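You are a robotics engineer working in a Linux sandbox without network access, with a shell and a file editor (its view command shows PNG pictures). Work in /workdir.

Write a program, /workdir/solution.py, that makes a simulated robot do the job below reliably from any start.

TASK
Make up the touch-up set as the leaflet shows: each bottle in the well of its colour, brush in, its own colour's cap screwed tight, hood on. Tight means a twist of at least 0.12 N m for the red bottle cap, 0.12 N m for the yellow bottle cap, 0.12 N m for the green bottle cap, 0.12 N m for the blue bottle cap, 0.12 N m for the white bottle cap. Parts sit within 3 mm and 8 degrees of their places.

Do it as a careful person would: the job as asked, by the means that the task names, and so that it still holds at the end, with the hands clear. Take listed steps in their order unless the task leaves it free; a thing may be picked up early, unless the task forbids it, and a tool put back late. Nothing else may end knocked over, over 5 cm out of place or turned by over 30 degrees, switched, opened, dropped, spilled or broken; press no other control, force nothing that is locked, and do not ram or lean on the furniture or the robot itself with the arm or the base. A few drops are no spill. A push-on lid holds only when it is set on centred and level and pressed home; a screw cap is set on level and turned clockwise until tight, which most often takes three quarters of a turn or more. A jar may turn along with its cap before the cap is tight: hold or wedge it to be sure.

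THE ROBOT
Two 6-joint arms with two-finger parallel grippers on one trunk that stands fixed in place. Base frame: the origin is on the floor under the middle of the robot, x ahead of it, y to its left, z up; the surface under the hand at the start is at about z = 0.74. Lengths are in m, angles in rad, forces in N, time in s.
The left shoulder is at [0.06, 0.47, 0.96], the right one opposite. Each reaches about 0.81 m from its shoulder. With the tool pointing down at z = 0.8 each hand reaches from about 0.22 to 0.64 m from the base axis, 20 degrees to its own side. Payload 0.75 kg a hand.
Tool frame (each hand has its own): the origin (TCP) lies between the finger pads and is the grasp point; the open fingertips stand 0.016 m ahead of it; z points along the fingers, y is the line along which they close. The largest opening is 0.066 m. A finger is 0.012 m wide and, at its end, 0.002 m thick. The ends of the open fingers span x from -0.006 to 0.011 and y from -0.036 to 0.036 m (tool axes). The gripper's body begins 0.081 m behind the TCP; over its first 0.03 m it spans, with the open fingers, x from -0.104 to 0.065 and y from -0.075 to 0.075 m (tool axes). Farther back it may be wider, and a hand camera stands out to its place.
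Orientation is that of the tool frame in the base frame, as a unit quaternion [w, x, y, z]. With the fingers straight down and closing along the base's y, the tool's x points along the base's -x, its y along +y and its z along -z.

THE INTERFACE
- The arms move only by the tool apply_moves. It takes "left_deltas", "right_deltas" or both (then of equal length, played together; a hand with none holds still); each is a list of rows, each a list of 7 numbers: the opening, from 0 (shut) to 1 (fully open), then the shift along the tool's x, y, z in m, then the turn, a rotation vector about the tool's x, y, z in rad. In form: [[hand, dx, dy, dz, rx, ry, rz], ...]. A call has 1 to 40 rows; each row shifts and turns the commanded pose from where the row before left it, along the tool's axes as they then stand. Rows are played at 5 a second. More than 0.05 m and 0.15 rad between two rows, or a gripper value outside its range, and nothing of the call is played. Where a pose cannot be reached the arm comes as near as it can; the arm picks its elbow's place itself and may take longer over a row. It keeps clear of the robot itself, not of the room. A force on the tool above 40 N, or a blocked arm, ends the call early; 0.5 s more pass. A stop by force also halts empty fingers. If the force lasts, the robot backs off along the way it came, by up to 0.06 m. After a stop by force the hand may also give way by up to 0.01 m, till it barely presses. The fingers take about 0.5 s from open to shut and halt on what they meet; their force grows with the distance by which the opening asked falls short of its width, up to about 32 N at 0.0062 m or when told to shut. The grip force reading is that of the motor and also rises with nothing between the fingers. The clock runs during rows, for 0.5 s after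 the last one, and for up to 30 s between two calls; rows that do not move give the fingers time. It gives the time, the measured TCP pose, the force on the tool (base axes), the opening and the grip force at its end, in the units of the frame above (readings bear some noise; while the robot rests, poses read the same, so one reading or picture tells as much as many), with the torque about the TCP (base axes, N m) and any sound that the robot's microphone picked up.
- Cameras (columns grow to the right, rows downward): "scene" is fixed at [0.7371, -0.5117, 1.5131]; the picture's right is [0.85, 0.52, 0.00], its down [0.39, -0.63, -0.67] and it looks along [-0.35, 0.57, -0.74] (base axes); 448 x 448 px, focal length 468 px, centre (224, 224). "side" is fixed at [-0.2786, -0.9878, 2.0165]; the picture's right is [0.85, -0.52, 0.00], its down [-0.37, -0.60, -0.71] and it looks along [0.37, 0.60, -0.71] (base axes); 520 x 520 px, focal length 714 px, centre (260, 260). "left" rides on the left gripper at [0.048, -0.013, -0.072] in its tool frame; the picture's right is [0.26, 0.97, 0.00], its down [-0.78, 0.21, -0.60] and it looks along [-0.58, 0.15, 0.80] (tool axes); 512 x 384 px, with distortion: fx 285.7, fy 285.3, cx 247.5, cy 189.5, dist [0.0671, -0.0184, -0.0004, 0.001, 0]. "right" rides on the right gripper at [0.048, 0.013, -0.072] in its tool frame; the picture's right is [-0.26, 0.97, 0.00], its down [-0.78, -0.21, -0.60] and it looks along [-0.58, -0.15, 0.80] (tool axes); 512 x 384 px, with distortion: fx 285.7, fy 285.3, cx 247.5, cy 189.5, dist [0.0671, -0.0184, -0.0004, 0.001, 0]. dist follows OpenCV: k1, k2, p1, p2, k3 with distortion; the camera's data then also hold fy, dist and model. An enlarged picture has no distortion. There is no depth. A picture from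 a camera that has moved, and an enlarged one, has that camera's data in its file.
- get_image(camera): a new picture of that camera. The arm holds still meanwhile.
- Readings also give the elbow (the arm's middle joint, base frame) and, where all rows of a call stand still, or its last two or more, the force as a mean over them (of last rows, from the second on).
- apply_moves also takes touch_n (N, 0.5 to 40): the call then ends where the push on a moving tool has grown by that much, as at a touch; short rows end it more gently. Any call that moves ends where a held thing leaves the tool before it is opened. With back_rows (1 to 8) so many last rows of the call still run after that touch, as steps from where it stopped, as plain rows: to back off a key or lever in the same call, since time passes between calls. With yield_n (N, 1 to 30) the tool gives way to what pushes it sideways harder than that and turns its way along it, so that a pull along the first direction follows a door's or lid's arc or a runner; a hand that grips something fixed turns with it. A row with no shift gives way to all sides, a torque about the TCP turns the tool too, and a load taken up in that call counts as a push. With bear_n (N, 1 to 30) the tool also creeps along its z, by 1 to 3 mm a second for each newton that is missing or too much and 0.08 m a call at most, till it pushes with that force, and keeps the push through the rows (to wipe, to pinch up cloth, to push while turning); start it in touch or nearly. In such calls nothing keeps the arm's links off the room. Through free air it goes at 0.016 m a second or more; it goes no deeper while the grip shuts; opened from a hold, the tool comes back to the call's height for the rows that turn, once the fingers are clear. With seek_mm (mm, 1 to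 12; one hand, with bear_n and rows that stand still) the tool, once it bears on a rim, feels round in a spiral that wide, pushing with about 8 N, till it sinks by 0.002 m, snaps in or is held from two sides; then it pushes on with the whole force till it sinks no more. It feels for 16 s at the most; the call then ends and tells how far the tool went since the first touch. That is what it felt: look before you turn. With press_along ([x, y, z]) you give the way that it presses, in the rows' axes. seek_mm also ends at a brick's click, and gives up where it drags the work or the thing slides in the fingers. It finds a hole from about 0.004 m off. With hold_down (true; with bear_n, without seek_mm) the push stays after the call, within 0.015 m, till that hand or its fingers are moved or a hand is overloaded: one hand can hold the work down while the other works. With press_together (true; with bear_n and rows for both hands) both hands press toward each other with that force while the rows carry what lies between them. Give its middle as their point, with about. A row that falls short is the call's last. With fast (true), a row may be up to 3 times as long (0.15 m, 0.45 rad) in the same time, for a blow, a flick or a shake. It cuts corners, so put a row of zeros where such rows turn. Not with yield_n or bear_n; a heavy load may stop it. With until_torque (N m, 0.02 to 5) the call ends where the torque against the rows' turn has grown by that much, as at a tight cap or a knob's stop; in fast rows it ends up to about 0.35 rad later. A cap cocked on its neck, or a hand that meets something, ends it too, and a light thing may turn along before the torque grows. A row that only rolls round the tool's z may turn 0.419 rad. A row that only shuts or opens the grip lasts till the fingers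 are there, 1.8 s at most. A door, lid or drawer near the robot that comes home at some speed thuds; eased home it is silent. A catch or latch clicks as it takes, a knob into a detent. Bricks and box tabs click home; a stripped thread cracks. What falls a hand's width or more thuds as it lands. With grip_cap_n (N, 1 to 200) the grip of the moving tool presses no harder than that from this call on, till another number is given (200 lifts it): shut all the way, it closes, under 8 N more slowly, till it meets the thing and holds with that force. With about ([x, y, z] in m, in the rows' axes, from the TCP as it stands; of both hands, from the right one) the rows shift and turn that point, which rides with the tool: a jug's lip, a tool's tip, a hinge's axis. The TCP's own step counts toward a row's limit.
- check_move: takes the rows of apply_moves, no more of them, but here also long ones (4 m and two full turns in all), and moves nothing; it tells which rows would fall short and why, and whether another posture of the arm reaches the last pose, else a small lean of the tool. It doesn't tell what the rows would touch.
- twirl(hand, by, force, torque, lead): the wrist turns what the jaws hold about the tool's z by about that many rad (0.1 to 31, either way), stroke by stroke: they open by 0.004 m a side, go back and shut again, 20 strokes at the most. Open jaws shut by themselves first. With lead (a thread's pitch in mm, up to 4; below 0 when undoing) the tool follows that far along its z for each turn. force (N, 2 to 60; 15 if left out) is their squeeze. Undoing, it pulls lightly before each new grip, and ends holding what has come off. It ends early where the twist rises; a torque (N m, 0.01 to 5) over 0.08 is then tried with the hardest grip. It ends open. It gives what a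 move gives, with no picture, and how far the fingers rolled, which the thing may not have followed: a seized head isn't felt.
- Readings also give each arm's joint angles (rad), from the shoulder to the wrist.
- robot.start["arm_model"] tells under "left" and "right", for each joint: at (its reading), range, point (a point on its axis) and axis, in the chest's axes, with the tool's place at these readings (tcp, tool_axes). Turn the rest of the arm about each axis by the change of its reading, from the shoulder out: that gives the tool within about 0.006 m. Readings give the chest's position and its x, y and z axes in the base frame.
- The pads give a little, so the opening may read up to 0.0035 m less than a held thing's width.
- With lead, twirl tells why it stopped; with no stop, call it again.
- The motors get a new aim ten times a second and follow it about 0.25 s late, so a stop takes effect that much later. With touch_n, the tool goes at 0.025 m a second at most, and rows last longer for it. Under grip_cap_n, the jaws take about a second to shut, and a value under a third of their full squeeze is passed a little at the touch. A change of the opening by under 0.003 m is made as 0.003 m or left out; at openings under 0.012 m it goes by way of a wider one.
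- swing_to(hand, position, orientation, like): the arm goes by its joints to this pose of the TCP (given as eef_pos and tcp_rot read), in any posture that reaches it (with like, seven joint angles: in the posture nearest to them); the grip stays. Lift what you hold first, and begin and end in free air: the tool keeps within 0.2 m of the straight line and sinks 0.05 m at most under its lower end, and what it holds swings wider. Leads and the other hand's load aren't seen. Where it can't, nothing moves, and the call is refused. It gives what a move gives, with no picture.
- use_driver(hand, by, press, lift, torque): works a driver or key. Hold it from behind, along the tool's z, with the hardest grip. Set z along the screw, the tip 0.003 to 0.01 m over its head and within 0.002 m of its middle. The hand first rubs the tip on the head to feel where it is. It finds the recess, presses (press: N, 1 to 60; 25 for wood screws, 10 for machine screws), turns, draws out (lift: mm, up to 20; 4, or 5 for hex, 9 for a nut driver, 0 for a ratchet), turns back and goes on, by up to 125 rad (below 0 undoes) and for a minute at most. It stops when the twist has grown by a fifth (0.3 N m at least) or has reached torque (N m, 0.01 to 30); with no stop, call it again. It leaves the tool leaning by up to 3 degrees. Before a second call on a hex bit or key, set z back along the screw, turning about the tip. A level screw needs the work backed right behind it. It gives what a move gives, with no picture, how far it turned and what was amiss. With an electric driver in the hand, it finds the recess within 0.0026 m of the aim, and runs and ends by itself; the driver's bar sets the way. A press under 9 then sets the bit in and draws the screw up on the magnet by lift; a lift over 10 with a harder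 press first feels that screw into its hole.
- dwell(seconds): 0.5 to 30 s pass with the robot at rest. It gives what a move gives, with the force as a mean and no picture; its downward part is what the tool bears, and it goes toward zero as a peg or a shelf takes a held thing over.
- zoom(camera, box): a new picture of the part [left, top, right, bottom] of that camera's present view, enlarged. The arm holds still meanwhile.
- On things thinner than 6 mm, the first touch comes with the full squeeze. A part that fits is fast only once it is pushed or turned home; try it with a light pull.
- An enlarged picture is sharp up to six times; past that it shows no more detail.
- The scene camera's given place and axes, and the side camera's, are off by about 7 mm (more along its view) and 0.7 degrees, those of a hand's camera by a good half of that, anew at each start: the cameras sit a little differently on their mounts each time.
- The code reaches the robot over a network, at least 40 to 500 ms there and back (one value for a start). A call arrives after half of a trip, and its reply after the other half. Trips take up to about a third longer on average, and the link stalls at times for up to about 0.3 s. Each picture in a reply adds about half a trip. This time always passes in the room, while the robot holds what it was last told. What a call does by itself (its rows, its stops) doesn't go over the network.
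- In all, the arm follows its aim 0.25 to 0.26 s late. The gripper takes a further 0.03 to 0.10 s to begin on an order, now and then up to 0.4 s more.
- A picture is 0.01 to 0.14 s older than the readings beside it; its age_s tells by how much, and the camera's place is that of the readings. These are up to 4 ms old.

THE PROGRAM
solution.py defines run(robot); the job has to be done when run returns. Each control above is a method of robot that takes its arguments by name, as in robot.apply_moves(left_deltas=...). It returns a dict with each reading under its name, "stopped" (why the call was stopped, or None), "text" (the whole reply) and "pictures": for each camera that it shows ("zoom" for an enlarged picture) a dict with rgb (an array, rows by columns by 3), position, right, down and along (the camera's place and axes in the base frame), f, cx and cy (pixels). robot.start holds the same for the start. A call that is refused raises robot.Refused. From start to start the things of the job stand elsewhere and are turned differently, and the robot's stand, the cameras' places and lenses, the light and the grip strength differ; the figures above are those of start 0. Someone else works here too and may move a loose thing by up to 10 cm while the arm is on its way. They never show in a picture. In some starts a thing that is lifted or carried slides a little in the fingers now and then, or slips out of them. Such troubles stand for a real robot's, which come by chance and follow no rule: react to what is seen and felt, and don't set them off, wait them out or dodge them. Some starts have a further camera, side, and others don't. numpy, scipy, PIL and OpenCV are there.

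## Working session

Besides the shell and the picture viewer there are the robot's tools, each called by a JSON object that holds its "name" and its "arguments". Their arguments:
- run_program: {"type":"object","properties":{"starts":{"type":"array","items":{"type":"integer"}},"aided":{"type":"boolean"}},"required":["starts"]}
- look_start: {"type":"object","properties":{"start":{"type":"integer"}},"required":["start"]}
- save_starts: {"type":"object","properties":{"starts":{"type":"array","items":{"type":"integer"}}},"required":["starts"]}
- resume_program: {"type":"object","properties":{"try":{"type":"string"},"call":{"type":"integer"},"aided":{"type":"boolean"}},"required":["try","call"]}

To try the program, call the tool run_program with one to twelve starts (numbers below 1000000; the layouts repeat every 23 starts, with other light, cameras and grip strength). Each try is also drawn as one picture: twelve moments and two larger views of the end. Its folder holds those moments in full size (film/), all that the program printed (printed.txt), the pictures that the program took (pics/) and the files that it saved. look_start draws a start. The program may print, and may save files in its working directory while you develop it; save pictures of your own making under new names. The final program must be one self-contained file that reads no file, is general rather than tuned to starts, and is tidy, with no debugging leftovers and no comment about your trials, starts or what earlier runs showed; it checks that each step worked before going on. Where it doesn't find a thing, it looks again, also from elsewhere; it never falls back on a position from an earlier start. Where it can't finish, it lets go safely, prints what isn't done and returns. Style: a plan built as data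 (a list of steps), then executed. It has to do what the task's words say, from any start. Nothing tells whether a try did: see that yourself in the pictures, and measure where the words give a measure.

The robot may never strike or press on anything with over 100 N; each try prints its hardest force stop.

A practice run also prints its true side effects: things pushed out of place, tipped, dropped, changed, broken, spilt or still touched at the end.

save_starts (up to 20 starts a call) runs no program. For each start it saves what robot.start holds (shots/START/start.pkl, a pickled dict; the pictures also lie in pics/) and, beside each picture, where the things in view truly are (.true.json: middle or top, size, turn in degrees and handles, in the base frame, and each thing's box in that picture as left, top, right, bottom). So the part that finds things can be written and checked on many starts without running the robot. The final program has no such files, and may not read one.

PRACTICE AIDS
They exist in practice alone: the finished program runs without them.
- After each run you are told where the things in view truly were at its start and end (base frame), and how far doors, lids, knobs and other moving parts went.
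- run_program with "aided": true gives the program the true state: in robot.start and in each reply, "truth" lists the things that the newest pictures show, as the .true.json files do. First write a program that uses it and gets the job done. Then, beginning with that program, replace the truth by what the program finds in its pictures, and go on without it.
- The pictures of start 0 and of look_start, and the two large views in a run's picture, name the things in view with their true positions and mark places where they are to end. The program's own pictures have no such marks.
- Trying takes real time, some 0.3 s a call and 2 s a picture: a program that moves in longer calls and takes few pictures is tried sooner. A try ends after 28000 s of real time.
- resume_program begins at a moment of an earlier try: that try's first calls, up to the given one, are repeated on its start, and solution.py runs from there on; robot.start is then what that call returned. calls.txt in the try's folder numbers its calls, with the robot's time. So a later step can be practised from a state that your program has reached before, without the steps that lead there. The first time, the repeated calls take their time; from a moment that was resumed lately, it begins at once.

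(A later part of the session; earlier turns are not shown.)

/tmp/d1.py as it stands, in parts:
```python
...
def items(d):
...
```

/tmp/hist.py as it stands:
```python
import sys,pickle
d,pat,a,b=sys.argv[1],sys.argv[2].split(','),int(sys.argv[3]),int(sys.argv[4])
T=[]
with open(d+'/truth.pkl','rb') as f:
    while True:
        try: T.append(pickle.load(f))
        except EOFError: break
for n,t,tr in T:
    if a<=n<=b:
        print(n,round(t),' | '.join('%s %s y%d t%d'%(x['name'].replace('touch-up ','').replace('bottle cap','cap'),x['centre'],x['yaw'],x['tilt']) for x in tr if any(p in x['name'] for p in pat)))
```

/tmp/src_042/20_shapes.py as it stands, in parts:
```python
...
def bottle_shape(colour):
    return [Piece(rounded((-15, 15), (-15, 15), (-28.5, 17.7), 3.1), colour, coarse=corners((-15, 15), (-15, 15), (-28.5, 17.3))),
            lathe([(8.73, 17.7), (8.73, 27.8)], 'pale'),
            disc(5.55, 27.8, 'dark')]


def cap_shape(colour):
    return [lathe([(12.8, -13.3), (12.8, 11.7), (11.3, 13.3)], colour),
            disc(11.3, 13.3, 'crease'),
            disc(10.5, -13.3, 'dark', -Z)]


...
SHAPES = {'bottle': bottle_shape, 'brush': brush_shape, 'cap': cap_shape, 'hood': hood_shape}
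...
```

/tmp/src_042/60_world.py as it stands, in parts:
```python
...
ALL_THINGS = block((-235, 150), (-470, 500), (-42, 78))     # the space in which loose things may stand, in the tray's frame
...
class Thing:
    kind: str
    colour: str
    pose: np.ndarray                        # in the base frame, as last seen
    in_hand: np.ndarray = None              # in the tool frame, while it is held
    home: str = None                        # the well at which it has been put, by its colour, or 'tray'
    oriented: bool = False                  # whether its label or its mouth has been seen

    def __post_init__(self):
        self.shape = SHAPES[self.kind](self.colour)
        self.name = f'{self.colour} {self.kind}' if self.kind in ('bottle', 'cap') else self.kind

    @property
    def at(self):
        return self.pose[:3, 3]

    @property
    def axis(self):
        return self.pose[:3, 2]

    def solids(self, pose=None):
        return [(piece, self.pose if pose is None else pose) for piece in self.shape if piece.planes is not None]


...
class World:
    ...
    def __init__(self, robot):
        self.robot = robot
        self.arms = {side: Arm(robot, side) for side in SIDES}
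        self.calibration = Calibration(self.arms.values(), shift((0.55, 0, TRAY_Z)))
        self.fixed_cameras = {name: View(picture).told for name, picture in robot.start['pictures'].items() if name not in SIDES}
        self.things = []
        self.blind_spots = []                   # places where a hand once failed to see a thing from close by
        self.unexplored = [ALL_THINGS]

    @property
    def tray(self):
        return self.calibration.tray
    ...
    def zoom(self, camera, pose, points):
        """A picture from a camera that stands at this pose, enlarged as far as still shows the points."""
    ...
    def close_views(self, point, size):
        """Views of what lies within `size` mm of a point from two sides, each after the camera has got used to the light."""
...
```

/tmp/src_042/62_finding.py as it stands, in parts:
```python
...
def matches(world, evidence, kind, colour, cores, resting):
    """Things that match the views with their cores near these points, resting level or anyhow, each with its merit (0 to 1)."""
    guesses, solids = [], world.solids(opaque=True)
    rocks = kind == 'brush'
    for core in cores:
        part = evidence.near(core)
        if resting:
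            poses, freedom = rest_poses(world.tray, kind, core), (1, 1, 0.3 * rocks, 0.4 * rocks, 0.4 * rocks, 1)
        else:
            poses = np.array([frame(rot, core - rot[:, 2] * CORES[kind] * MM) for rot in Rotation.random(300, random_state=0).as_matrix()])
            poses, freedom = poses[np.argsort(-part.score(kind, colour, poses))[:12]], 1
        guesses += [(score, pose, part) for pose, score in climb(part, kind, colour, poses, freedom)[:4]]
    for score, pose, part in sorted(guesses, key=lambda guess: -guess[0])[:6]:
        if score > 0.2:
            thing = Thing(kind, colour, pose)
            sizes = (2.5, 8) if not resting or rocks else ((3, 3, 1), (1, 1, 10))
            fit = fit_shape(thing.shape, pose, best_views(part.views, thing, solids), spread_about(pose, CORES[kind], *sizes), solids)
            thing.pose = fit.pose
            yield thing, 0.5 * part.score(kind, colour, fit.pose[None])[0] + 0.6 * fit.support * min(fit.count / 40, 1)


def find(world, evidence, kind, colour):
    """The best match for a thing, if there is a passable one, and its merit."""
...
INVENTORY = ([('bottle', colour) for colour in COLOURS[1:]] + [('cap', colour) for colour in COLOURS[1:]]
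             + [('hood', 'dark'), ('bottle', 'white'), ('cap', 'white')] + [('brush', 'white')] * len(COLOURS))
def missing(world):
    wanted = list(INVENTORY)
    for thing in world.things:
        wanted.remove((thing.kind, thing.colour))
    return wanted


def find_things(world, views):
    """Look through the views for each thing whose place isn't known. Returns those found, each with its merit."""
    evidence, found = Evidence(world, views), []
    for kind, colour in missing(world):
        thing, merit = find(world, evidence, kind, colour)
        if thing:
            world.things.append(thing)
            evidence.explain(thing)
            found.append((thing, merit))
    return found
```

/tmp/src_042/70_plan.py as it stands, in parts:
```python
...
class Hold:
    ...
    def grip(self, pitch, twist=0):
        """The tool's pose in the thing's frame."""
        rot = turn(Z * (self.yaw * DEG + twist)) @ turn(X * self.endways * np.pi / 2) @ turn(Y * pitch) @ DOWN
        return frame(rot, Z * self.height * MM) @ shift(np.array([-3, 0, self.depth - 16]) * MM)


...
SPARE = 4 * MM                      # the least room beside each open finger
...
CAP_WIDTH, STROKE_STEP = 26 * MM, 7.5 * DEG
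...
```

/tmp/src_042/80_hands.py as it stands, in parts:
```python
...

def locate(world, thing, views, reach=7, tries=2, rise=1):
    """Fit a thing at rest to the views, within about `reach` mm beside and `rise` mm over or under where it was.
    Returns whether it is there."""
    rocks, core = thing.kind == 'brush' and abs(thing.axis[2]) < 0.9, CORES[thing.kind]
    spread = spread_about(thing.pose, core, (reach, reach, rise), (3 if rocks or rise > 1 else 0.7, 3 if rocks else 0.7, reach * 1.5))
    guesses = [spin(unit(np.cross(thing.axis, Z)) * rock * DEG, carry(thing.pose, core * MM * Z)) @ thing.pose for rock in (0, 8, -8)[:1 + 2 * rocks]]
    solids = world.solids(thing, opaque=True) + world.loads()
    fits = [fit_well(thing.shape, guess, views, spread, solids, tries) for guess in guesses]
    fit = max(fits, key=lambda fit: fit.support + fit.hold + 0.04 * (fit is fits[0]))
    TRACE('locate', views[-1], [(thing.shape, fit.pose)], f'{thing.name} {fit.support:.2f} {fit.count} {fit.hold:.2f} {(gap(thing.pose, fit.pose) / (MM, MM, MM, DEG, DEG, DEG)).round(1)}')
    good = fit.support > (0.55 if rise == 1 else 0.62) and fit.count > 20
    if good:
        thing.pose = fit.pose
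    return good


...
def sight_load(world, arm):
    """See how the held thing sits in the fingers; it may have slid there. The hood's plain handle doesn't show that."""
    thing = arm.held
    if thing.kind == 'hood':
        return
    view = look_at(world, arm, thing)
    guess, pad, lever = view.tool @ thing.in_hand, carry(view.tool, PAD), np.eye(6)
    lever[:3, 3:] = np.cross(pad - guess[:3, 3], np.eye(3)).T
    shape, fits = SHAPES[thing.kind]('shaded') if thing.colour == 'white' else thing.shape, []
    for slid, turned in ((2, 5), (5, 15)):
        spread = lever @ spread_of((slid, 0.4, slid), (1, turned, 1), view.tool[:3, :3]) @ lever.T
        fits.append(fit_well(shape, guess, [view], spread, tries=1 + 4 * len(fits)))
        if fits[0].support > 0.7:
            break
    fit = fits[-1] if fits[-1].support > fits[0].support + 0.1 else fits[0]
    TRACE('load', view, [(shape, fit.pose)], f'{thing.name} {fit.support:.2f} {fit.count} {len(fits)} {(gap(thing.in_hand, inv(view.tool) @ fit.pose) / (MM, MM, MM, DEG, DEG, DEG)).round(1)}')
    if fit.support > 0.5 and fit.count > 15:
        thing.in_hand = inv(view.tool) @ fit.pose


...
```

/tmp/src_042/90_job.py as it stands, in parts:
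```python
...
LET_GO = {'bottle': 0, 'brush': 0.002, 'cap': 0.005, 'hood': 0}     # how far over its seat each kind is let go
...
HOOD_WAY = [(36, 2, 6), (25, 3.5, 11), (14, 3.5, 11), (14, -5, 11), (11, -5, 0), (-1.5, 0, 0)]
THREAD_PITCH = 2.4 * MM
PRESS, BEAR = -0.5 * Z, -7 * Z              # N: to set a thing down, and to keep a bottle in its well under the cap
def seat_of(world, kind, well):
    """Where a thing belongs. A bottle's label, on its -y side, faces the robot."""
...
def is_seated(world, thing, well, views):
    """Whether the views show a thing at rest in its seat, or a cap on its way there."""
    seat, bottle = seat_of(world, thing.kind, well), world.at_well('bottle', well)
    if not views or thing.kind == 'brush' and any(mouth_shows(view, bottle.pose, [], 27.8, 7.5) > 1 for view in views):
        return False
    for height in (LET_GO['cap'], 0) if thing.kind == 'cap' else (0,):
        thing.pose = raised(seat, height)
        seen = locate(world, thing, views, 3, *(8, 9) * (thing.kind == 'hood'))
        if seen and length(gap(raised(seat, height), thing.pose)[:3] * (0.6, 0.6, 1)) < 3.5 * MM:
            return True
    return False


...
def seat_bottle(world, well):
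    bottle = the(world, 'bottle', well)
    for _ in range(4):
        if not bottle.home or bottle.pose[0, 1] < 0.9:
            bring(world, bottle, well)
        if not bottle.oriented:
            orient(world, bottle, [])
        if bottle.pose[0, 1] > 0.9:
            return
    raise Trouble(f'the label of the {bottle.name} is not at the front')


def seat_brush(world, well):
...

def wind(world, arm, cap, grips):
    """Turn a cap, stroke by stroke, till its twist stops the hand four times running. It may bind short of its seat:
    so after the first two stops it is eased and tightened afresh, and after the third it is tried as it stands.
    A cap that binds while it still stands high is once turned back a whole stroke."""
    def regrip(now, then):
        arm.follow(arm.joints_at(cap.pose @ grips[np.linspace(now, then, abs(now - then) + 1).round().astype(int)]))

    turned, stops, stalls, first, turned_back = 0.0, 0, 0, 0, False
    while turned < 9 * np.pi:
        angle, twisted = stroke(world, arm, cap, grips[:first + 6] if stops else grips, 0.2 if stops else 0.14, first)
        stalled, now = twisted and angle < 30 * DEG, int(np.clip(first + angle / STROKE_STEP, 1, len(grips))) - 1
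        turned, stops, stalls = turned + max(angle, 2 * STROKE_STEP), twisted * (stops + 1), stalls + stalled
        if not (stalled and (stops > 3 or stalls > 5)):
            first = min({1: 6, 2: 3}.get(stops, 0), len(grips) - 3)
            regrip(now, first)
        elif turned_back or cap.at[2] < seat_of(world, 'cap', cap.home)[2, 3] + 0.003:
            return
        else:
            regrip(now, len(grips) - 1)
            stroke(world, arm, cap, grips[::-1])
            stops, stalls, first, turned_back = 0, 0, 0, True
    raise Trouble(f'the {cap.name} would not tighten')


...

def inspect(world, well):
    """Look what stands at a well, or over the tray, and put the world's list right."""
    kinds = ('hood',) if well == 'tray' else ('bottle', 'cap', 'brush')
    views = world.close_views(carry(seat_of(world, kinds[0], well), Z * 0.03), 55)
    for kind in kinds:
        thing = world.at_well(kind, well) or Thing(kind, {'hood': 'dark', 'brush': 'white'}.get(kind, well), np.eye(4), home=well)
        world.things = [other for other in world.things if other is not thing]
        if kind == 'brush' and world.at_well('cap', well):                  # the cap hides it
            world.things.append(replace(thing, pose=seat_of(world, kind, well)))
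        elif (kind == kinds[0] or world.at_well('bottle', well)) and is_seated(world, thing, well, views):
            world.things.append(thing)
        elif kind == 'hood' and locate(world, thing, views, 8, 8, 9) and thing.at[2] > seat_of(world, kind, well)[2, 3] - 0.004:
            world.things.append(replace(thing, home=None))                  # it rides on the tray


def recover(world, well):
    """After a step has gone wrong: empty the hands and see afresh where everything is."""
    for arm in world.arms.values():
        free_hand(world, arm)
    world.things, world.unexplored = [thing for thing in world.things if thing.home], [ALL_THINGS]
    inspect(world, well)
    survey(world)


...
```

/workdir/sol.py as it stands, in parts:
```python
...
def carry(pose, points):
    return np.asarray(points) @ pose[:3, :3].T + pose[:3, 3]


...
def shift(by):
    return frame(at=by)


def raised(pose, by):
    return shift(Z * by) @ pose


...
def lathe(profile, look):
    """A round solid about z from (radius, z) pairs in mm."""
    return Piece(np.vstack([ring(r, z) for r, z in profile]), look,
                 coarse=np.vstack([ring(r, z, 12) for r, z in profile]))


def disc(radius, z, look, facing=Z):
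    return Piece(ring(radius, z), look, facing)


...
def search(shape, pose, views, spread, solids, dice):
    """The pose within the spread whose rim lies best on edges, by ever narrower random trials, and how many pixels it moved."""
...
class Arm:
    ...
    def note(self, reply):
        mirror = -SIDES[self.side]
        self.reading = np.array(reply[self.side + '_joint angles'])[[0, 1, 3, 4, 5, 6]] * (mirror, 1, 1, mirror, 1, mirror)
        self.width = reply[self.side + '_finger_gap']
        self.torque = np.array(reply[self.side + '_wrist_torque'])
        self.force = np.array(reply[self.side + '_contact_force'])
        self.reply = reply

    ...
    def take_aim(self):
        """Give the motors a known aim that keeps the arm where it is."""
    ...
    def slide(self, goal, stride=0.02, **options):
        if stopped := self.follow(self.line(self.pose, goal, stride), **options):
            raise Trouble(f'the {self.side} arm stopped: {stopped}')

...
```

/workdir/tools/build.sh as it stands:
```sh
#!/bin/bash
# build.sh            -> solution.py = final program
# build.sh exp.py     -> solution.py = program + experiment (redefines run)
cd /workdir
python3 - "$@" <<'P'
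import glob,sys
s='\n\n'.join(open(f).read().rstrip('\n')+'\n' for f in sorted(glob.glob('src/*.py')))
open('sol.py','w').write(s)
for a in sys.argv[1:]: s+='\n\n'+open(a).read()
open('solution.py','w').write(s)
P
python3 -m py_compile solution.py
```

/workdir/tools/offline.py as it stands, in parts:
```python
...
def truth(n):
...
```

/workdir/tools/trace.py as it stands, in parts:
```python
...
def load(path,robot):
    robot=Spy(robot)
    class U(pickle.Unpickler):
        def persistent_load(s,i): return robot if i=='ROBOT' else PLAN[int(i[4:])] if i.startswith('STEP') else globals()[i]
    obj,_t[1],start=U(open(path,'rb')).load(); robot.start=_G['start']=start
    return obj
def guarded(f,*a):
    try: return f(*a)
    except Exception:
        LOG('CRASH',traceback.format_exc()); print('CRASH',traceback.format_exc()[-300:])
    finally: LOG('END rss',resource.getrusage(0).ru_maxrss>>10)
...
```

View /tmp/m.png

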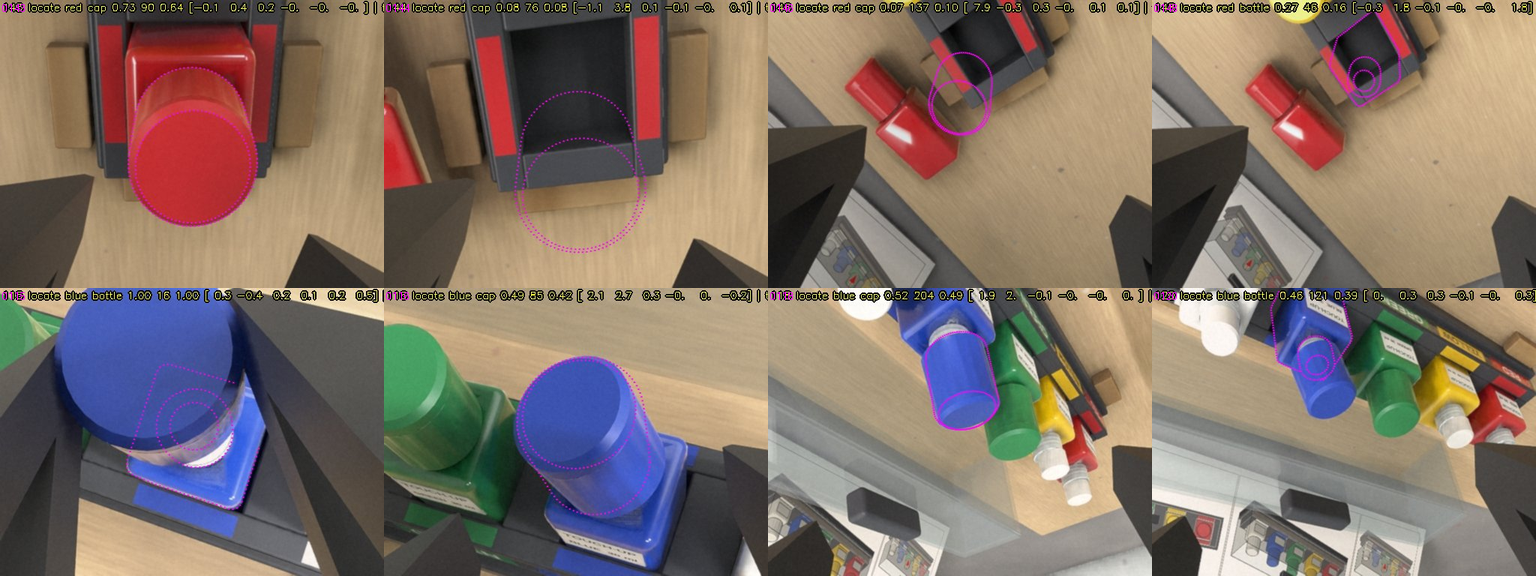

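```bash
cd /workdir; cat /tmp/pl.py; python3 /tmp/pl.py runs/042_start314 678 699; sed -n '690,701p' runs/042_start314/calls.txt | cut -c1-220; grep -c SOUND runs/042_start3*/log.txt | tr '\n' ' '; grep SOUND runs/042_start314/log.txt | head; sed -n '/^\[42[0-9] /p;/^\[43[0-4] /p' runs/042_start321/log.txt | cut -c1-180
```

```text
import sys,pickle
sys.path.insert(0,'/workdir')
import numpy as np
from sol import *
np.set_printoptions(precision=1,suppress=True,linewidth=200)
d,a,b=sys.argv[1],int(sys.argv[2]),int(sys.argv[3])
P=[]
with open(d+'/plays.pkl','rb') as f:
    while True:
        try: P.append(pickle.load(f))
        except EOFError: break
for p in P:
    if a<=p['n']<=b:
        sh=np.array([0.06,0.47*SIDES[p['side']],0.96])
        T=links(sh,p['r'])[2]; A=links(sh,p['aims'][-1])[2] if len(p['aims']) else T
        print(p['n'],p['side'],p['fn'],len(p['aims']),'tcp',T[:3,3]/MM,'z',T[:3,2]*10,'hd %.0f'%(heading(T[:3,1])/DEG),'aim',A[:3,3]/MM,'w %.1f'%(p['w']/MM),'F',p['F'],(p['stop'] or '')[:30])
678 left ['follow', 'stroke', 'wind'] 27 tcp [534.1 228.3 839.1] z [ -0.1   0.2 -10. ] hd -34 aim [535.2 227.1 858.3] w 24.6 F [-1.9  1.   0.7] stopped in row 28 (left hand):
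679 left ['grip', 'stroke', 'wind'] 1 tcp [534.2 228.3 839.6] z [ -0.1   0.2 -10. ] hd -34 aim [534.1 228.3 839.1] w 34.6 F [ 0.5 -0.2 -0.2] 
681 left ['follow', 'regrip', 'wind'] 20 tcp [539.9 232.8 839.4] z [ -0.1   0.2 -10. ] hd 118 aim [544.5 232.2 868.2] w 34.6 F [ 5.5 -3.1 -2.8] 
682 left ['grip', 'stroke', 'wind'] 1 tcp [539.2 233.8 839.5] z [ -0.1   0.2 -10. ] hd 119 aim [544.5 232.2 868.2] w 24.6 F [ 9.8 -5.   0.2] 
683 left ['follow', 'stroke', 'wind'] 6 tcp [537.4 235.6 839.7] z [ -0.1   0.1 -10. ] hd 164 aim [539.1 234.2 858.6] w 24.6 F [10.  -5.5  2.2] 
684 left ['follow', 'stroke', 'wind'] 11 tcp [538.2 232.6 838.5] z [ -0.1   0.2 -10. ] hd 99 aim [538.7 229.8 837.4] w 24.0 F [ 0.4 -0.1  2.4] stopped in row 11 (left hand):
685 left ['grip', 'stroke', 'wind'] 1 tcp [538.5 233.1 838.5] z [ -0.1   0.2 -10. ] hd 99 aim [538.2 232.6 838.5] w 34.2 F [ 1.  -0.1  0.2] 
687 left ['follow', 'regrip', 'wind'] 5 tcp [538.3 233.8 841.3] z [ -0.1   0.2 -10. ] hd 141 aim [543.2 231.7 867.9] w 34.2 F [10.9 -4.4 -1.2] 
688 left ['grip', 'stroke', 'wind'] 1 tcp [538.3 234.2 842. ] z [ -0.    0.2 -10. ] hd 141 aim [543.2 231.7 867.9] w 24.6 F [ 1.1 -0.2 -0.3] 
689 left ['follow', 'stroke', 'wind'] 3 tcp [534.9 235.1 840.4] z [ -0.1   0.1 -10. ] hd 163 aim [537.9 232.7 857.9] w 24.6 F [ 6.2 -4.   0.7] 
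690 left ['follow', 'stroke', 'wind'] 8 tcp [536.6 234.2 839.4] z [ -0.2   0.2 -10. ] hd 151 aim [538.7 231.  837.3] w 24.6 F [-1.  -0.6  2.3] stopped in row 4 (left hand): 
691 left ['grip', 'stroke', 'wind'] 1 tcp [536.5 234.  839.4] z [ -0.2   0.2 -10. ] hd 151 aim [536.6 234.2 839.4] w 33.6 F [ 0.6 -0.5 -0.1] 
693 left ['follow', 'regrip', 'wind'] 1 tcp [536.4 234.7 839.1] z [ -0.1   0.2 -10. ] hd 163 aim [541.8 232.4 867.3] w 33.6 F [ 7.8 -4.3 -3. ] 
694 left ['grip', 'stroke', 'wind'] 1 tcp [536.5 235.1 839.8] z [ -0.    0.2 -10. ] hd 164 aim [541.8 232.4 867.3] w 24.0 F [10.5 -6.1  0. ] 
694 left ['follow', 'stroke', 'wind'] 0 tcp [536.5 235.1 839.8] z [ -0.    0.2 -10. ] hd 164 aim [536.5 235.1 839.8] w 24.0 F [10.5 -6.1  0. ] 
695 left ['follow', 'stroke', 'wind'] 5 tcp [536.3 234.9 839. ] z [ -0.2   0.2 -10. ] hd 157 aim [538.2 232.3 837.3] w 24.0 F [ 0.1 -0.5 -0.6] stopped in row 4 (left hand): 
696 left ['grip', 'stroke', 'wind'] 1 tcp [536.5 235.4 839. ] z [ -0.2   0.2 -10. ] hd 157 aim [536.3 234.9 839. ] w 34.2 F [ 3.7 -1.1 -0.7] 
698 left ['follow', 'slide', 'screw_cap'] 4 tcp [537.1 235.2 887. ] z [ -0.1   0.2 -10. ] hd 157 aim [542.8 232.5 917.5] w 34.2 F [ 1.  -0.8 -4.2] 
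690 1474.1 s apply_moves
691 1475.5 s apply_moves
692 1476.4 s swing_to
693 1477.4 s apply_moves
694 1478.5 s apply_moves
695 1479.9 s apply_moves
696 1480.9 s apply_moves
697 1481.8 s swing_to
698 1483.2 s apply_moves
699 1483.4 s zoom
700 1488.2 s apply_moves
701 1490.5 s dwell
runs/042_start300/log.txt:0 runs/042_start301/log.txt:0 runs/042_start302/log.txt:0 runs/042_start303/log.txt:0 runs/042_start304/log.txt:0 runs/042_start305/log.txt:0 runs/042_start306/log.txt:0 runs/042_start307/log.txt:0 runs/042_start314/log.txt:0 runs/042_start321/log.txt:0 runs/042_start322/log.txt:0 [422 912s cpu205] pic 110 locate green cap 0.41 105 0.32 [-7.4  2.7 -1.5  0.1 -0.1  0. ] | true-est [ 5.3  3.7 -3.5] yaw -119 tilt 0
[422 912s cpu205] pic 111 locate green cap 0.90 73 0.84 [-1.3  0.5 -0.6  0.  -0.1  0.1] | true-est [-0.9  5.8  0.6] yaw -119 tilt 0
[422 912s cpu205] step blue cap screwed tight
[422 912s cpu205] plan blue cap 14.8 right w26 tilt45>45 to [0.584 0.027 0.829] checks 4
[425 922s cpu205] pic 112 locate blue cap 0.98 62 0.97 [-1.9 -0.1 -0.6 -0.   0.   0.8] | true-est [3.7 4.2 0.3] yaw 87 tilt 0
[427 925s cpu205] trim grip [-0.8  2.3  1.1]
[428 926s cpu205] at grip [ 0.1 -0.3 -0.1  0.1  0.   0.1]
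[429 927s cpu206] take blue cap width 24.4 of 26.0 open 42
[433 940s cpu206] pic 113 load blue cap 0.87 69 1 [ 0.5  0.3 -0.9  0.1 -0.1  0.1] | true-est [0.6 4.  1.2] yaw 42 tilt 0
[434 940s cpu206] pic 114 tray 0.77 52 0.69
```

```bash
cd /workdir; python3 /tmp/hist.py runs/042_start314 red,yellow 655 712 | cut -c1-330; python3 - <<'EOF'
import pickle,glob,numpy as np
# jumps of untouched things in all recent runs
for d in sorted(glob.glob('/workdir/runs/0[34]*_start*')):
    try: log=open(d+'/log.txt').read()
    except: continue
    for l in log.split('\n'):
        if 'TROUBLE' in l and 'not where' in l: print(d[14:],l[:110])
EOF
```

```text
655 1384 red bottle [0.535, 0.232, 0.792] y-90 t0 | yellow bottle [0.534, 0.181, 0.792] y-91 t0 | red cap [0.534, 0.233, 0.868] y-87 t1 | yellow cap [0.534, 0.181, 0.824] y-123 t0
661 1393 red bottle [0.534, 0.231, 0.792] y-90 t0 | yellow bottle [0.534, 0.181, 0.792] y-91 t0 | red cap [0.534, 0.231, 0.829] y-88 t0 | yellow cap [0.534, 0.181, 0.824] y-123 t0
663 1397 red bottle [0.534, 0.231, 0.792] y-90 t0 | yellow bottle [0.534, 0.181, 0.792] y-91 t0 | red cap [0.534, 0.231, 0.829] y-88 t0 | yellow cap [0.534, 0.181, 0.824] y-123 t0
699 1483 red bottle [0.601, 0.252, 0.768] y96 t88 | yellow bottle [0.534, 0.18, 0.792] y-92 t0 | red cap [0.604, 0.221, 0.769] y8 t88 | yellow cap [0.534, 0.18, 0.824] y-123 t0
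702 1490 red bottle [0.601, 0.253, 0.767] y-82 t90 | yellow bottle [0.534, 0.18, 0.792] y-92 t0 | red cap [0.605, 0.221, 0.767] y7 t90 | yellow cap [0.534, 0.18, 0.824] y-123 t0
705 1497 red bottle [0.601, 0.253, 0.767] y-82 t90 | yellow bottle [0.534, 0.18, 0.792] y-92 t0 | red cap [0.605, 0.221, 0.767] y7 t90 | yellow cap [0.534, 0.18, 0.824] y-123 t0
708 1503 red bottle [0.601, 0.253, 0.767] y-82 t90 | yellow bottle [0.534, 0.18, 0.792] y-92 t0 | red cap [0.605, 0.221, 0.767] y7 t90 | yellow cap [0.534, 0.18, 0.824] y-123 t0
711 1509 red bottle [0.601, 0.253, 0.767] y-82 t90 | yellow bottle [0.534, 0.18, 0.792] y-92 t0 | red cap [0.605, 0.221, 0.767] y7 t90 | yellow cap [0.534, 0.18, 0.824] y-123 t0
030_start241 [800 1755s cpu68] TROUBLE hood on: the hood is not where it was
030_start241 [928 2074s cpu145] TROUBLE hood on: the hood is not where it was
031_start241 [746 1618s cpu29] TROUBLE hood on: the hood is not where it was
032_start241 [746 1620s cpu29] TROUBLE hood on: the hood is not where it was
033_start243 [263 652s cpu219] TROUBLE green cap screwed tight: the green cap is not where it was
038_start279 [186 382s cpu128] TROUBLE a brush into the blue bottle: the brush is not where it was
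038_start287 [79 172s cpu34] TROUBLE green bottle into its well: the green bottle is not where it was
038_start290 [103 178s cpu46] TROUBLE blue bottle into its well: the blue bottle is not where it was
038_start291 [771 1586s cpu302] TROUBLE hood on: the hood is not where it was
038_start292 [133 230s cpu41] TROUBLE yellow bottle into its well: the yellow bottle is not where it was
042_start299 [647 1367s cpu334] TROUBLE hood on: the hood is not where it was
042_start314 [793 1662s cpu266] TROUBLE red bottle into its well: the red bottle is not where it was
042_start314 [941 1961s cpu349] TROUBLE red bottle into its well: the red bottle is not where it was
```

```bash
cd /workdir; cat > /tmp/jump.py <<'EOF'
import pickle,glob,re,sys,numpy as np
for d in sys.argv[1:]:
    try: log=open(d+'/log.txt').read().split('\n')
    except: continue
    T=[]
    with open(d+'/truth.pkl','rb') as f:
        while True:
            try: T.append(pickle.load(f))
            except EOFError: break
    ev=[(int(l[1:].split()[0]),l) for l in log if l.startswith('[')]
    last={}
    for n,t,tr in T:
        for x in tr:
            if 'brush' in x['name'] or 'centre' not in x: continue
            nm=x['name'].replace('touch-up ','').replace('bottle cap','cap').replace('clear ','')
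            c=np.array(x['centre'])
            if nm in last and np.linalg.norm(c-last[nm][1])>.008:
                n0=last[nm][0]; takes=[k for k,l in ev if 'take '+nm in l and k<=n]
                held=takes and (takes[-1]>=n0 or any(('load '+nm in l) and k>=n0 and k<=n for k,l in ev) or n0-takes[-1]<30 and (last[nm][1][2]>.8 or abs(last[nm][1][2]-.7655)>.03))
                if not held:
                    step=[l.split('step')[1] for k,l in ev if '] step' in l and k<=n]
                    print(d[5:],nm,n0,'-',n,last[nm][1],'->',c,'tilt',round(last[nm][2]),round(x['tilt']),'yaw',round(last[nm][3]),round(x['yaw']),'| in',step[-1:] )
            last[nm]=(n,c,x['tilt'],x['yaw'])
EOF
python3 /tmp/jump.py runs/027_* runs/028_* runs/033_* runs/038_* runs/042_* | cut -c1-200
```

```text
027_start209 blue bottle 84 - 86 [0.591 0.234 0.78 ] -> [0.532 0.276 0.78 ] tilt 0 0 yaw 167 162 | in [' blue bottle into its well']
027_start215 yellow cap 709 - 718 [0.484 0.079 0.887] -> [0.485 0.08  0.829] tilt 2 0 yaw 136 135 | in [' yellow cap screwed tight']
027_start219 blue bottle 95 - 97 [0.386 0.201 0.78 ] -> [0.439 0.185 0.78 ] tilt 0 0 yaw -1 -3 | in [' blue bottle into its well']
027_start222 hood 321 - 327 [ 0.545 -0.204  0.801] -> [ 0.546 -0.214  0.801] tilt 0 10 yaw 179 -180 | in [' a brush into the red bottle']
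027_start222 yellow cap 429 - 475 [ 0.59  -0.136  0.765] -> [ 0.607 -0.081  0.766] tilt 0 0 yaw 150 147 | in [' yellow cap screwed tight']
027_start222 yellow cap 475 - 477 [ 0.607 -0.081  0.766] -> [ 0.61  -0.073  0.765] tilt 0 0 yaw 147 147 | in [' yellow cap screwed tight']
027_start228 blue bottle 104 - 107 [ 0.289 -0.016  0.78 ] -> [0.346 0.025 0.78 ] tilt 0 0 yaw -74 -74 | in [' blue bottle into its well']
028_start241 white cap 450 - 480 [0.351 0.033 0.765] -> [0.412 0.024 0.765] tilt 0 0 yaw -141 -136 | in [' white cap screwed tight']
028_start246 blue bottle 96 - 98 [0.348 0.115 0.78 ] -> [0.347 0.145 0.78 ] tilt 0 0 yaw -90 -87 | in [' blue bottle into its well']
028_start247 hood 90 - 92 [0.57  0.03  0.801] -> [0.566 0.06  0.801] tilt 0 0 yaw -90 -90 | in [' blue bottle into its well']
033_start234 yellow cap 463 - 469 [0.477 0.078 0.87 ] -> [0.485 0.079 0.829] tilt 5 0 yaw 9 10 | in [' yellow cap screwed tight']
033_start243 green cap 258 - 261 [ 0.331 -0.223  0.765] -> [ 0.339 -0.161  0.765] tilt 0 0 yaw 52 51 | in [' green cap screwed tight']
033_start252 yellow cap 549 - 556 [0.591 0.13  0.867] -> [0.587 0.131 0.829] tilt 1 0 yaw 18 17 | in [' yellow cap screwed tight']
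038_start276 white bottle 847 - 886 [ 0.485 -0.071  0.792] -> [ 0.475 -0.07   0.796] tilt 0 64 yaw -90 -90 | in [' red cap screwed tight']
038_start276 white cap 1024 - 1026 [ 0.447 -0.07   0.81 ] -> [ 0.442 -0.071  0.8  ] tilt 64 83 yaw -56 -80 | in [' hood on']
038_start276 white cap 1026 - 1034 [ 0.442 -0.071  0.8  ] -> [ 0.436 -0.073  0.795] tilt 83 94 yaw -80 -97 | in [' hood on']
038_start276 white bottle 1145 - 1153 [ 0.469 -0.086  0.797] -> [ 0.46  -0.084  0.798] tilt 90 111 yaw -91 -92 | in [' hood on']
038_start276 white cap 1145 - 1153 [ 0.437 -0.086  0.797] -> [ 0.43  -0.083  0.787] tilt 90 111 yaw -91 -120 | in [' hood on']
038_start276 white bottle 1154 - 1156 [ 0.46  -0.084  0.798] -> [ 0.443 -0.083  0.788] tilt 111 126 yaw -91 -91 | in [' hood on']
038_start276 white cap 1154 - 1156 [ 0.43  -0.083  0.787] -> [ 0.417 -0.082  0.769] tilt 111 126 yaw -120 -133 | in [' hood on']
038_start276 white bottle 1261 - 1263 [ 0.441 -0.089  0.787] -> [ 0.423 -0.097  0.772] tilt 125 100 yaw -89 -90 | in [' hood on']
038_start276 white cap 1261 - 1263 [ 0.415 -0.089  0.769] -> [ 0.392 -0.095  0.767] tilt 124 100 yaw -131 -102 | in [' hood on']
038_start284 yellow cap 471 - 478 [0.479 0.08  0.869] -> [0.484 0.08  0.829] tilt 2 0 yaw 27 27 | in [' yellow cap screwed tight']
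038_start287 green bottle 74 - 77 [0.541 0.378 0.78 ] -> [0.576 0.358 0.78 ] tilt 0 0 yaw -128 -132 | in [' green bottle into its well']
038_start290 blue bottle 99 - 101 [0.482 0.255 0.78 ] -> [0.43  0.253 0.78 ] tilt 0 0 yaw -104 -104 | in [' blue bottle into its well']
038_start292 yellow bottle 79 - 81 [0.376 0.323 0.78 ] -> [0.318 0.275 0.78 ] tilt 0 0 yaw -70 -74 | in []
042_start299 hood 115 - 117 [0.57  0.03  0.801] -> [0.554 0.093 0.801] tilt 0 0 yaw -90 -90 | in [' yellow bottle into its well']
042_start314 red bottle 663 - 699 [0.534 0.231 0.792] -> [0.601 0.252 0.768] tilt 0 88 yaw -90 96 | in [' red cap screwed tight']
042_start314 red cap 765 - 771 [0.605 0.221 0.767] -> [ 0.363 -0.071  0.795] tilt 90 90 yaw 7 1 | in [' red bottle into its well']
042_start314 red cap 771 - 778 [ 0.363 -0.071  0.795] -> [ 0.362 -0.07   0.767] tilt 90 90 yaw 1 0 | in [' red bottle into its well']
042_start314 red cap 778 - 784 [ 0.362 -0.07   0.767] -> [0.363 0.011 0.839] tilt 90 1 yaw 0 -123 | in [' red bottle into its well']
042_start314 red cap 784 - 791 [0.363 0.011 0.839] -> [0.366 0.009 0.812] tilt 1 0 yaw -123 -123 | in [' red bottle into its well']
042_start314 red cap 1218 - 1224 [0.366 0.009 0.812] -> [0.535 0.235 0.862] tilt 0 0 yaw -123 -154 | in [' red bottle into its well']
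042_start314 red cap 1225 - 1231 [0.535 0.235 0.862] -> [0.535 0.231 0.824] tilt 0 0 yaw -154 -154 | in [' red bottle into its well']
042_start321 blue bottle 150 - 156 [0.592 0.025 0.835] -> [0.585 0.03  0.792] tilt 0 0 yaw -90 -90 | in [' yellow bottle into its well']
042_start321 yellow cap 1355 - 1361 [0.59  0.135 0.868] -> [0.586 0.13  0.829] tilt 0 0 yaw 13 13 | in [' yellow cap screwed tight']
```

```bash
cd /workdir; python3 - <<'EOF'
import glob,re,numpy as np
n=0
for f in sorted(glob.glob('runs/0[234]*_start*/log.txt')):
    if int(f[5:8]) not in (27,28,33,38,42): continue
    L=open(f).read().split('\n')
    for i,l in enumerate(L):
        if re.search(r'\] cap \[',l) and not re.search(r'\] cap \[',L[i+1]):
            z=[float(re.findall(r'-?\d+\.?\d*',L[k].split('] cap')[1])[2]) for k in (i-2,i-1,i)]; n+=1
            if z[0]>2.2:
                nxt=[re.search(r'cap (\d\.\d\d).*tilt (\d+)',x) for x in L[i+1:i+4]]
                print(f[5:-8],z,[(m[1],m[2]) for m in nxt if m],[x.split('stroke ')[1].split()[0] for x in L[i+1:i+22] if '] stroke ' in x][:9]) if z[2]>2.2 else print('  ',z,end='')
print(n)
EOF
echo; sed -n '/^\[8[4-8][0-9] /p' runs/038_start276/log.txt | cut -c1-150 | tail -18; python3 /tmp/hist.py runs/038_start276 white 845 890 | cut -c1-200
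```

```text
   [6.2, 1.5, 1.5]   [4.5, -0.0, -0.0]   [7.4, 4.8, 2.2]   [2.6, 0.5, 0.5]   [6.1, 0.9, 0.9]   [5.2, 5.5, 0.3]   [5.7, 0.5, 0.5]   [3.4, -0.2, -0.2]027_start215 [5.4, 5.9, 5.3] [('0.95', '0'), ('0.79', '0')] ['157', '157', '157', '157', '157', '3', '15']
   [4.9, 0.6, 0.6]   [4.2, 0.3, 0.3]027_start217 [7.6, 6.0, 6.8] [('1.00', '0'), ('0.74', '0')] ['202', '203', '203', '185', '4']
   [5.4, 1.6, 1.6]   [5.7, 5.5, 0.7]027_start220 [4.1, 4.7, 4.6] [('0.97', '0'), ('0.69', '0')] ['202', '202', '202', '181', '5']
   [3.9, -0.2, -0.2]   [5.7, -0.2, -0.2]   [6.2, 1.1, 1.1]   [5.1, 1.4, 1.4]   [4.3, -0.8, -0.8]   [5.2, 0.5, 0.5]   [6.0, 0.7, 0.7]   [3.3, -0.1, -0.1]   [7.8, 1.0, 1.0]   [5.0, 0.2, 0.2]   [3.7, 0.1, 0.1]   [5.7, 4.6, 0.7]   [4.3, -0.8, -0.8]   [3.7, -0.2, -0.2]   [4.5, -0.9, -0.9]   [3.0, 0.1, 0.1]   [6.1, 0.4, 0.4]   [8.3, 0.5, 0.5]   [5.9, 2.2, 0.0]   [4.7, 0.3, 0.3]   [4.9, 0.7, 0.7]   [4.2, 0.5, 0.5]   [4.7, -0.0, -0.0]   [4.6, 3.7, 0.2]   [3.9, -0.2, -0.2]   [5.4, -0.0, -0.0]   [3.3, -0.2, -0.2]   [3.8, -0.5, -0.5]   [4.5, -0.2, -0.2]   [2.8, -0.7, -0.7]   [4.7, 0.8, 0.8]   [4.5, -0.1, -0.1]   [3.2, 0.2, 0.2]   [5.5, 1.5, 1.5]   [5.4, 6.2, 0.8]   [5.2, 0.5, 0.5]   [4.2, 2.0, 2.0]   [4.0, 0.3, 0.3]   [5.0, 0.2, 0.2]   [5.2, 1.1, 1.1]   [4.9, 5.5, 1.8]   [4.3, 0.1, 0.1]   [4.7, -0.5, -0.5]   [4.8, 0.3, 0.3]   [5.7, 0.8, 0.8]   [4.3, 0.2, 0.2]033_start258 [5.9, 6.2, 5.4] [('0.85', '0'), ('0.93', '0')] ['97', '98', '98', '98', '98', '98', '98', '98', '8']
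   [6.3, 5.9, 1.0]   [4.9, 1.4, 1.4]   [2.7, -0.2, -0.2]   [3.5, -0.3, -0.3]   [3.5, 0.4, 0.4]   [4.2, -0.2, -0.2]   [2.9, -0.4, -0.4]   [5.1, 0.1, 0.1]   [3.7, 0.2, 0.2]   [4.7, 0.2, 0.2]   [2.7, 0.5, 0.5]   [2.5, -0.2, -0.2]   [3.8, -0.5, -0.5]   [4.9, -0.4, -0.4]   [4.5, 0.4, 0.4]   [4.2, -0.2, -0.2]   [3.9, 0.9, 0.9]   [3.7, -0.7, -0.7]   [3.6, 1.5, 1.5]   [5.8, 1.0, 1.0]038_start296 [5.7, 5.8, 5.0] [('0.74', '0'), ('0.87', '0')] ['158', '157', '157', '157', '157', '6', '-0', '6']
038_start296 [5.6, 5.5, 6.0] [('0.76', '0'), ('0.72', '0')] ['202', '202', '202', '184', '-4', '4']
   [5.9, 0.4, 0.4]   [4.4, 4.4, 0.4]   [5.0, -0.2, -0.2]   [5.0, -0.1, -0.1]   [5.1, 5.0, 0.5]   [6.5, 1.0, 1.0]   [5.2, 4.8, -0.1]   [3.5, -0.9, -0.9]   [4.3, 0.2, 0.2]   [3.6, 1.2, 1.2]042_start314 [5.1, 4.4, 5.1] [('0.74', '0'), ('0.88', '0')] ['143', '142', '143', '143', '142', '83', '5', '-7', '17']
   [3.2, -1.4, -1.4]   [3.3, -1.6, -1.6]042_start321 [4.4, 4.8, 4.5] [('0.49', '15'), ('0.55', '15'), ('0.52', '15')] []
   [4.8, 4.8, 1.9]   [3.3, 0.4, 0.4]299

[842 1733s cpu351] cap [0.1 0.5 0.4]
[842 1733s cpu351] cap [0.1 0.5 0.4]
[845 1737s cpu351] pic 236 locate white cap 0.97 94 0.95 [-0.5 -0.5  0.2 -0.1 -0.1  0.1] | true-est [-0.8  5.5 -0.2] yaw 32 tilt 0
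[847 1740s cpu351] pic 237 locate white cap 0.97 96 0.96 [-0.1 -0.3  0.1  0.  -0.1  0.3] | true-est [-0.8  5.9 -0.3] yaw 32 tilt 0
[847 1740s cpu351] strokes right 21 tilt 15
[850 1748s cpu352] stroke 149 of 150.0 from 0 None w 24.4 T [ 0.23 -0.09  0.06] F [-7.4 -7.8 -0.3] h 5.3
[854 1761s cpu352] stroke 150 of 150.0 from 0 None w 24.4 T [ 0.26 -0.08  0.07] F [ -8.1 -10.    0.4] h 4.3
[858 1775s cpu352] stroke 149 of 150.0 from 0 None w 24.8 T [ 0.09 -0.16  0.11] F [-8.2 -8.2  0.2] h 3.3
[862 1787s cpu352] stroke 149 of 150.0 from 0 None w 24.8 T [ 0.26 -0.12  0.06] F [-7.5 -8.2 -1. ] h 2.3
[866 1801s cpu352] stroke 150 of 150.0 from 0 None w 24.8 T [ 0.17 -0.04  0.06] F [-7.  -9.4  0.6] h 1.3
[870 1811s cpu352] stroke 51 of 150.0 from 0 stopped in row 8 (right hand): the torqu w 24.1 T [ 0.03 -0.18 -0.03] F [-4.4 -4.4 -2.1] h 0.3
[876 1821s cpu352] stroke 1 of 90.0 from 6 stopped in row 7 (right hand): the torqu w 24.4 T [ 0.04 -0.17 -0.01] F [-3.2 -2.2 -1.3] h 0.0
[881 1828s cpu352] stroke 18 of 45.0 from 0 stopped in row 4 (right hand): the torqu w 24.1 T [ 0.01 -0.12  0.  ] F [-8.8 -5.7 -1.2] h 0.0
[884 1831s cpu352] step red cap screwed tight
[884 1831s cpu353] plan red cap 20.1 right w26 tilt0>0 to [ 0.315 -0.003  0.766] | left w26 tilt0>0 to [0.488 0.122 0.829] checks 6
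[886 1835s cpu353] pic 238 locate red cap 1.00 59 1.00 [ 0.2 -0.1 -0.4 -0.   0.  -0.2] | true-est [ 0.1  5.6 -0.3] yaw -3 tilt 0
[888 1838s cpu353] at grip [ 1.4 -1.6 -0.2  0.1  0.1  0.3]
[889 1839s cpu353] take red cap width 24.4 of 26.0 open 42
845 1737 white bottle [0.485, -0.071, 0.792] y-90 t0 | white cap [0.485, -0.071, 0.829] y32 t0
847 1740 white bottle [0.485, -0.071, 0.792] y-90 t0 | white cap [0.485, -0.071, 0.829] y32 t0
886 1835 white bottle [0.475, -0.07, 0.796] y-90 t64 | white cap [0.447, -0.07, 0.809] y-56 t64
```

```bash
cd /workdir; python - <<'EOF'
def sub(path, old, new):
    s=open(path).read(); assert s.count(old)==1,(path,old,s.count(old)); open(path,'w').write(s.replace(old,new))
J='src/90_job.py'; H='src/80_hands.py'; P='src/70_plan.py'; S='src/20_shapes.py'; W='src/60_world.py'; F='src/62_finding.py'
sub(S,'''def cap_shape(colour):
    return [lathe([(12.8, -13.3), (12.8, 11.7), (11.3, 13.3)], colour),
            disc(11.3, 13.3, 'crease'),
            disc(10.5, -13.3, 'dark', -Z)]
''','''def cap_shape(colour, z=0):
    return [lathe([(12.8, z - 13.3), (12.8, z + 11.7), (11.3, z + 13.3)], colour),
            disc(11.3, z + 13.3, 'crease'),
            disc(10.5, z - 13.3, 'dark', -Z)]


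def capped_shape(colour):
    return bottle_shape(colour)[:1] + cap_shape(colour, 33)[:2]
''')
sub(W,'''has been seen

    def __post_init__(self):
        self.shape = SHAPES[self.kind](self.colour)
''','''has been seen
    capped: bool = False                    # whether it is a bottle that carries its brush and cap about

    def __post_init__(self):
        self.shape = (capped_shape if self.capped else SHAPES[self.kind])(self.colour)
''')
sub(W,'''        self.unexplored = [ALL_THINGS]

''','''        self.unexplored = [ALL_THINGS]
        self.wound = set()                      # the colours whose cap has been turned on its bottle

''')
sub(H,"shape, fits = SHAPES[thing.kind]('shaded') if thing.colour == 'white' else thing.shape, []","shape, fits = replace(thing, colour='shaded').shape if thing.colour == 'white' else thing.shape, []")
sub(F,'''    for score, pose, part in sorted(guesses, key=lambda guess: -guess[0])[:6]:
        if score > 0.2:
            thing = Thing(kind, colour, pose)
''','''    builds = (True, False) if kind == 'bottle' and colour in world.wound else (False,)
    for capped, (score, pose, part) in itertools.product(builds, sorted(guesses, key=lambda guess: -guess[0])[:6]):
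        if score > 0.2:
            thing = Thing(kind, colour, pose, capped=capped)
''')
sub(F,"+ 0.6 * fit.support * min(fit.count / 40, 1)\n","+ 0.6 * fit.support * min(fit.count / 40, 1) + 0.08 * capped\n")
sub(F,'''    wanted = list(INVENTORY)
    for thing in world.things:
        wanted.remove((thing.kind, thing.colour))
    return wanted
''','''    wanted = collections.Counter(INVENTORY)
    for thing in world.things:
        wanted.subtract([(thing.kind, thing.colour)] + [('cap', thing.colour), ('brush', 'white')] * thing.capped)
    return list(wanted.elements())
''')
sub(F,'''        thing, merit = find(world, evidence, kind, colour)
''','''        thing, merit = find(world, evidence, kind, colour) if (kind, colour) in missing(world) else (None, 0)
''')
sub(H,'''def locate(world, thing, views, reach=7, tries=2, rise=1):
    """Fit a thing at rest to the views, within about `reach` mm beside and `rise` mm over or under where it was.
    Returns whether it is there."""''','''def locate(world, thing, views, reach=7, tries=2, rise=1, tilts=(0.7, 0.7)):
    """Fit a thing at rest to the views, within about `reach` mm beside and `rise` mm over or under where it was,
    and tilted by about so many degrees round x and y. Returns whether it is there."""''')
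sub(H,"(3 if rocks or rise > 1 else 0.7, 3 if rocks else 0.7, reach * 1.5))","(*((3, 3) if rocks else tilts), reach * 1.5))")
sub(J,"seen = locate(world, thing, views, 3, *(8, 9) * (thing.kind == 'hood'))","seen = locate(world, thing, views, 3, *HOOD_PLAY * (thing.kind == 'hood'))")
sub(J,"THREAD_PITCH = 2.4","HOOD_PLAY = (8, 9, (3, 0.7))                # for `locate`: the hood may ride high and tilted on the tray\nTHREAD_PITCH = 2.4")
s=open(J).read(); a=s.index("def inspect(world, well):"); b=s.index("def recover(")
open(J,'w').write(s[:a]+'''def expect(world, kind, colour, well):
    """Enter a thing in the world's list as if it had just been let go in its seat."""
    world.things.append(Thing(kind, colour, raised(seat_of(world, kind, well), LET_GO[kind]), home=well))
    return world.things[-1]


def sits_askew(world, cap, views):
    """Whether the views show a cap cocked on its bottle. Turning it will set it right."""
    cap.pose = upright = raised(seat_of(world, 'cap', cap.home), LET_GO['cap'])
    seen = locate(world, cap, views, 4, 8, 3, (8, 8))
    cap.pose = upright
    return seen


def inspect_well(world, well, views):
    bottle, cap = expect(world, 'bottle', well, well), expect(world, 'cap', well, well)     # a cap would hide the neck
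    if not is_seated(world, bottle, well, views):
        del world.things[-2:]
    elif is_seated(world, cap, well, views) or sits_askew(world, cap, views):
        expect(world, 'brush', 'white', well)
    else:
        world.things.pop()
        if not is_seated(world, expect(world, 'brush', 'white', well), well, views):
            world.things.pop()


def inspect_tray(world, well, views):
    hood = expect(world, 'hood', 'dark', well)
    if not is_seated(world, hood, well, views):
        hood.home = None
        rides = locate(world, hood, views, 8, *HOOD_PLAY) and hood.at[2] > seat_of(world, 'hood', well)[2, 3] - 0.004
        if not rides:
            world.things.pop()


def inspect(world, well):
    """Look what stands at a well, or over the tray, and put the world's list right."""
    views = world.close_views(carry(seat_of(world, 'hood' if well == 'tray' else 'bottle', well), Z * 0.03), 55)
    world.things = [thing for thing in world.things if thing.home != well]
    (inspect_tray if well == 'tray' else inspect_well)(world, well, views)


'''+s[b:])
sub(J,'''        if bottle.pose[0, 1] > 0.9:
            return
''','''        if bottle.pose[0, 1] > 0.9:
            if bottle.capped:
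                inspect(world, well)
            return
''')
sub(J,'''    wind(world, arm, cap, grips)
''','''    world.wound.add(well)
    wind(world, arm, cap, grips)
''')
EOF
ls runs/042_start314/ck | tail -12 | tr '\n' ' '; cat > /tmp/e30.py <<'EOF'
def show(robot,tag,cam='scene'):
    r=robot.zoom(camera='left',box=[0,0,512,384])
    t={x['name']:x for x in r['truth']}
    cv2.imwrite('x_%s.jpg'%tag,r['pictures']['zoom']['rgb'][:,:,::-1])
    print(tag,'t%.1f'%r.get('t',0),*['%s %s t%d'%(k[:9],v['centre'],v['tilt']) for k,v in t.items() if k.startswith('red')])
def exp(robot):
    world,done=load('/workdir/runs/042_start314/ck/%s'%CK,robot); robot=world.robot; arm=world.arms['left']
    arm.note(robot.r.start); arm.aim,arm.aim_known,arm.lean=arm.reading,False,np.zeros(6); arm.opening=0
    show(robot,'shut')
    arm.grip(CAP_WIDTH+2*SPARE); show(robot,'open')
    robot.dwell(seconds=3); show(robot,'waited')
    arm.take_aim(); show(robot,'aimed')
    p=arm.pose
    for k in (1,2,3,4):
        arm.slide(p@shift(-.012*k*Z)); print(arm.width,arm.force,end=' '); show(robot,'up%d'%k)
    robot.dwell(seconds=2); show(robot,'end')
def run(robot):
    _G['start']=None; guarded(exp,robot)
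EOF
grep "\] step" runs/042_start314/log.txt | sed -n '14,16p'
```

```text
0287.pkl 0305.pkl 0338.pkl 0405.pkl 0480.pkl 0550.pkl 0630.pkl 0763.pkl 0937.pkl 1074.pkl 1214.pkl 1368.pkl [550 1189s cpu233] step white cap screwed tight
[630 1344s cpu236] step red cap screwed tight
[763 1605s cpu263] step red bottle into its well
```

```bash
cd /workdir; echo "CK='0630.pkl'" >> /tmp/e30.py; tools/build.sh tools/trace.py /tmp/e30.py
```

```text
(no output)
```

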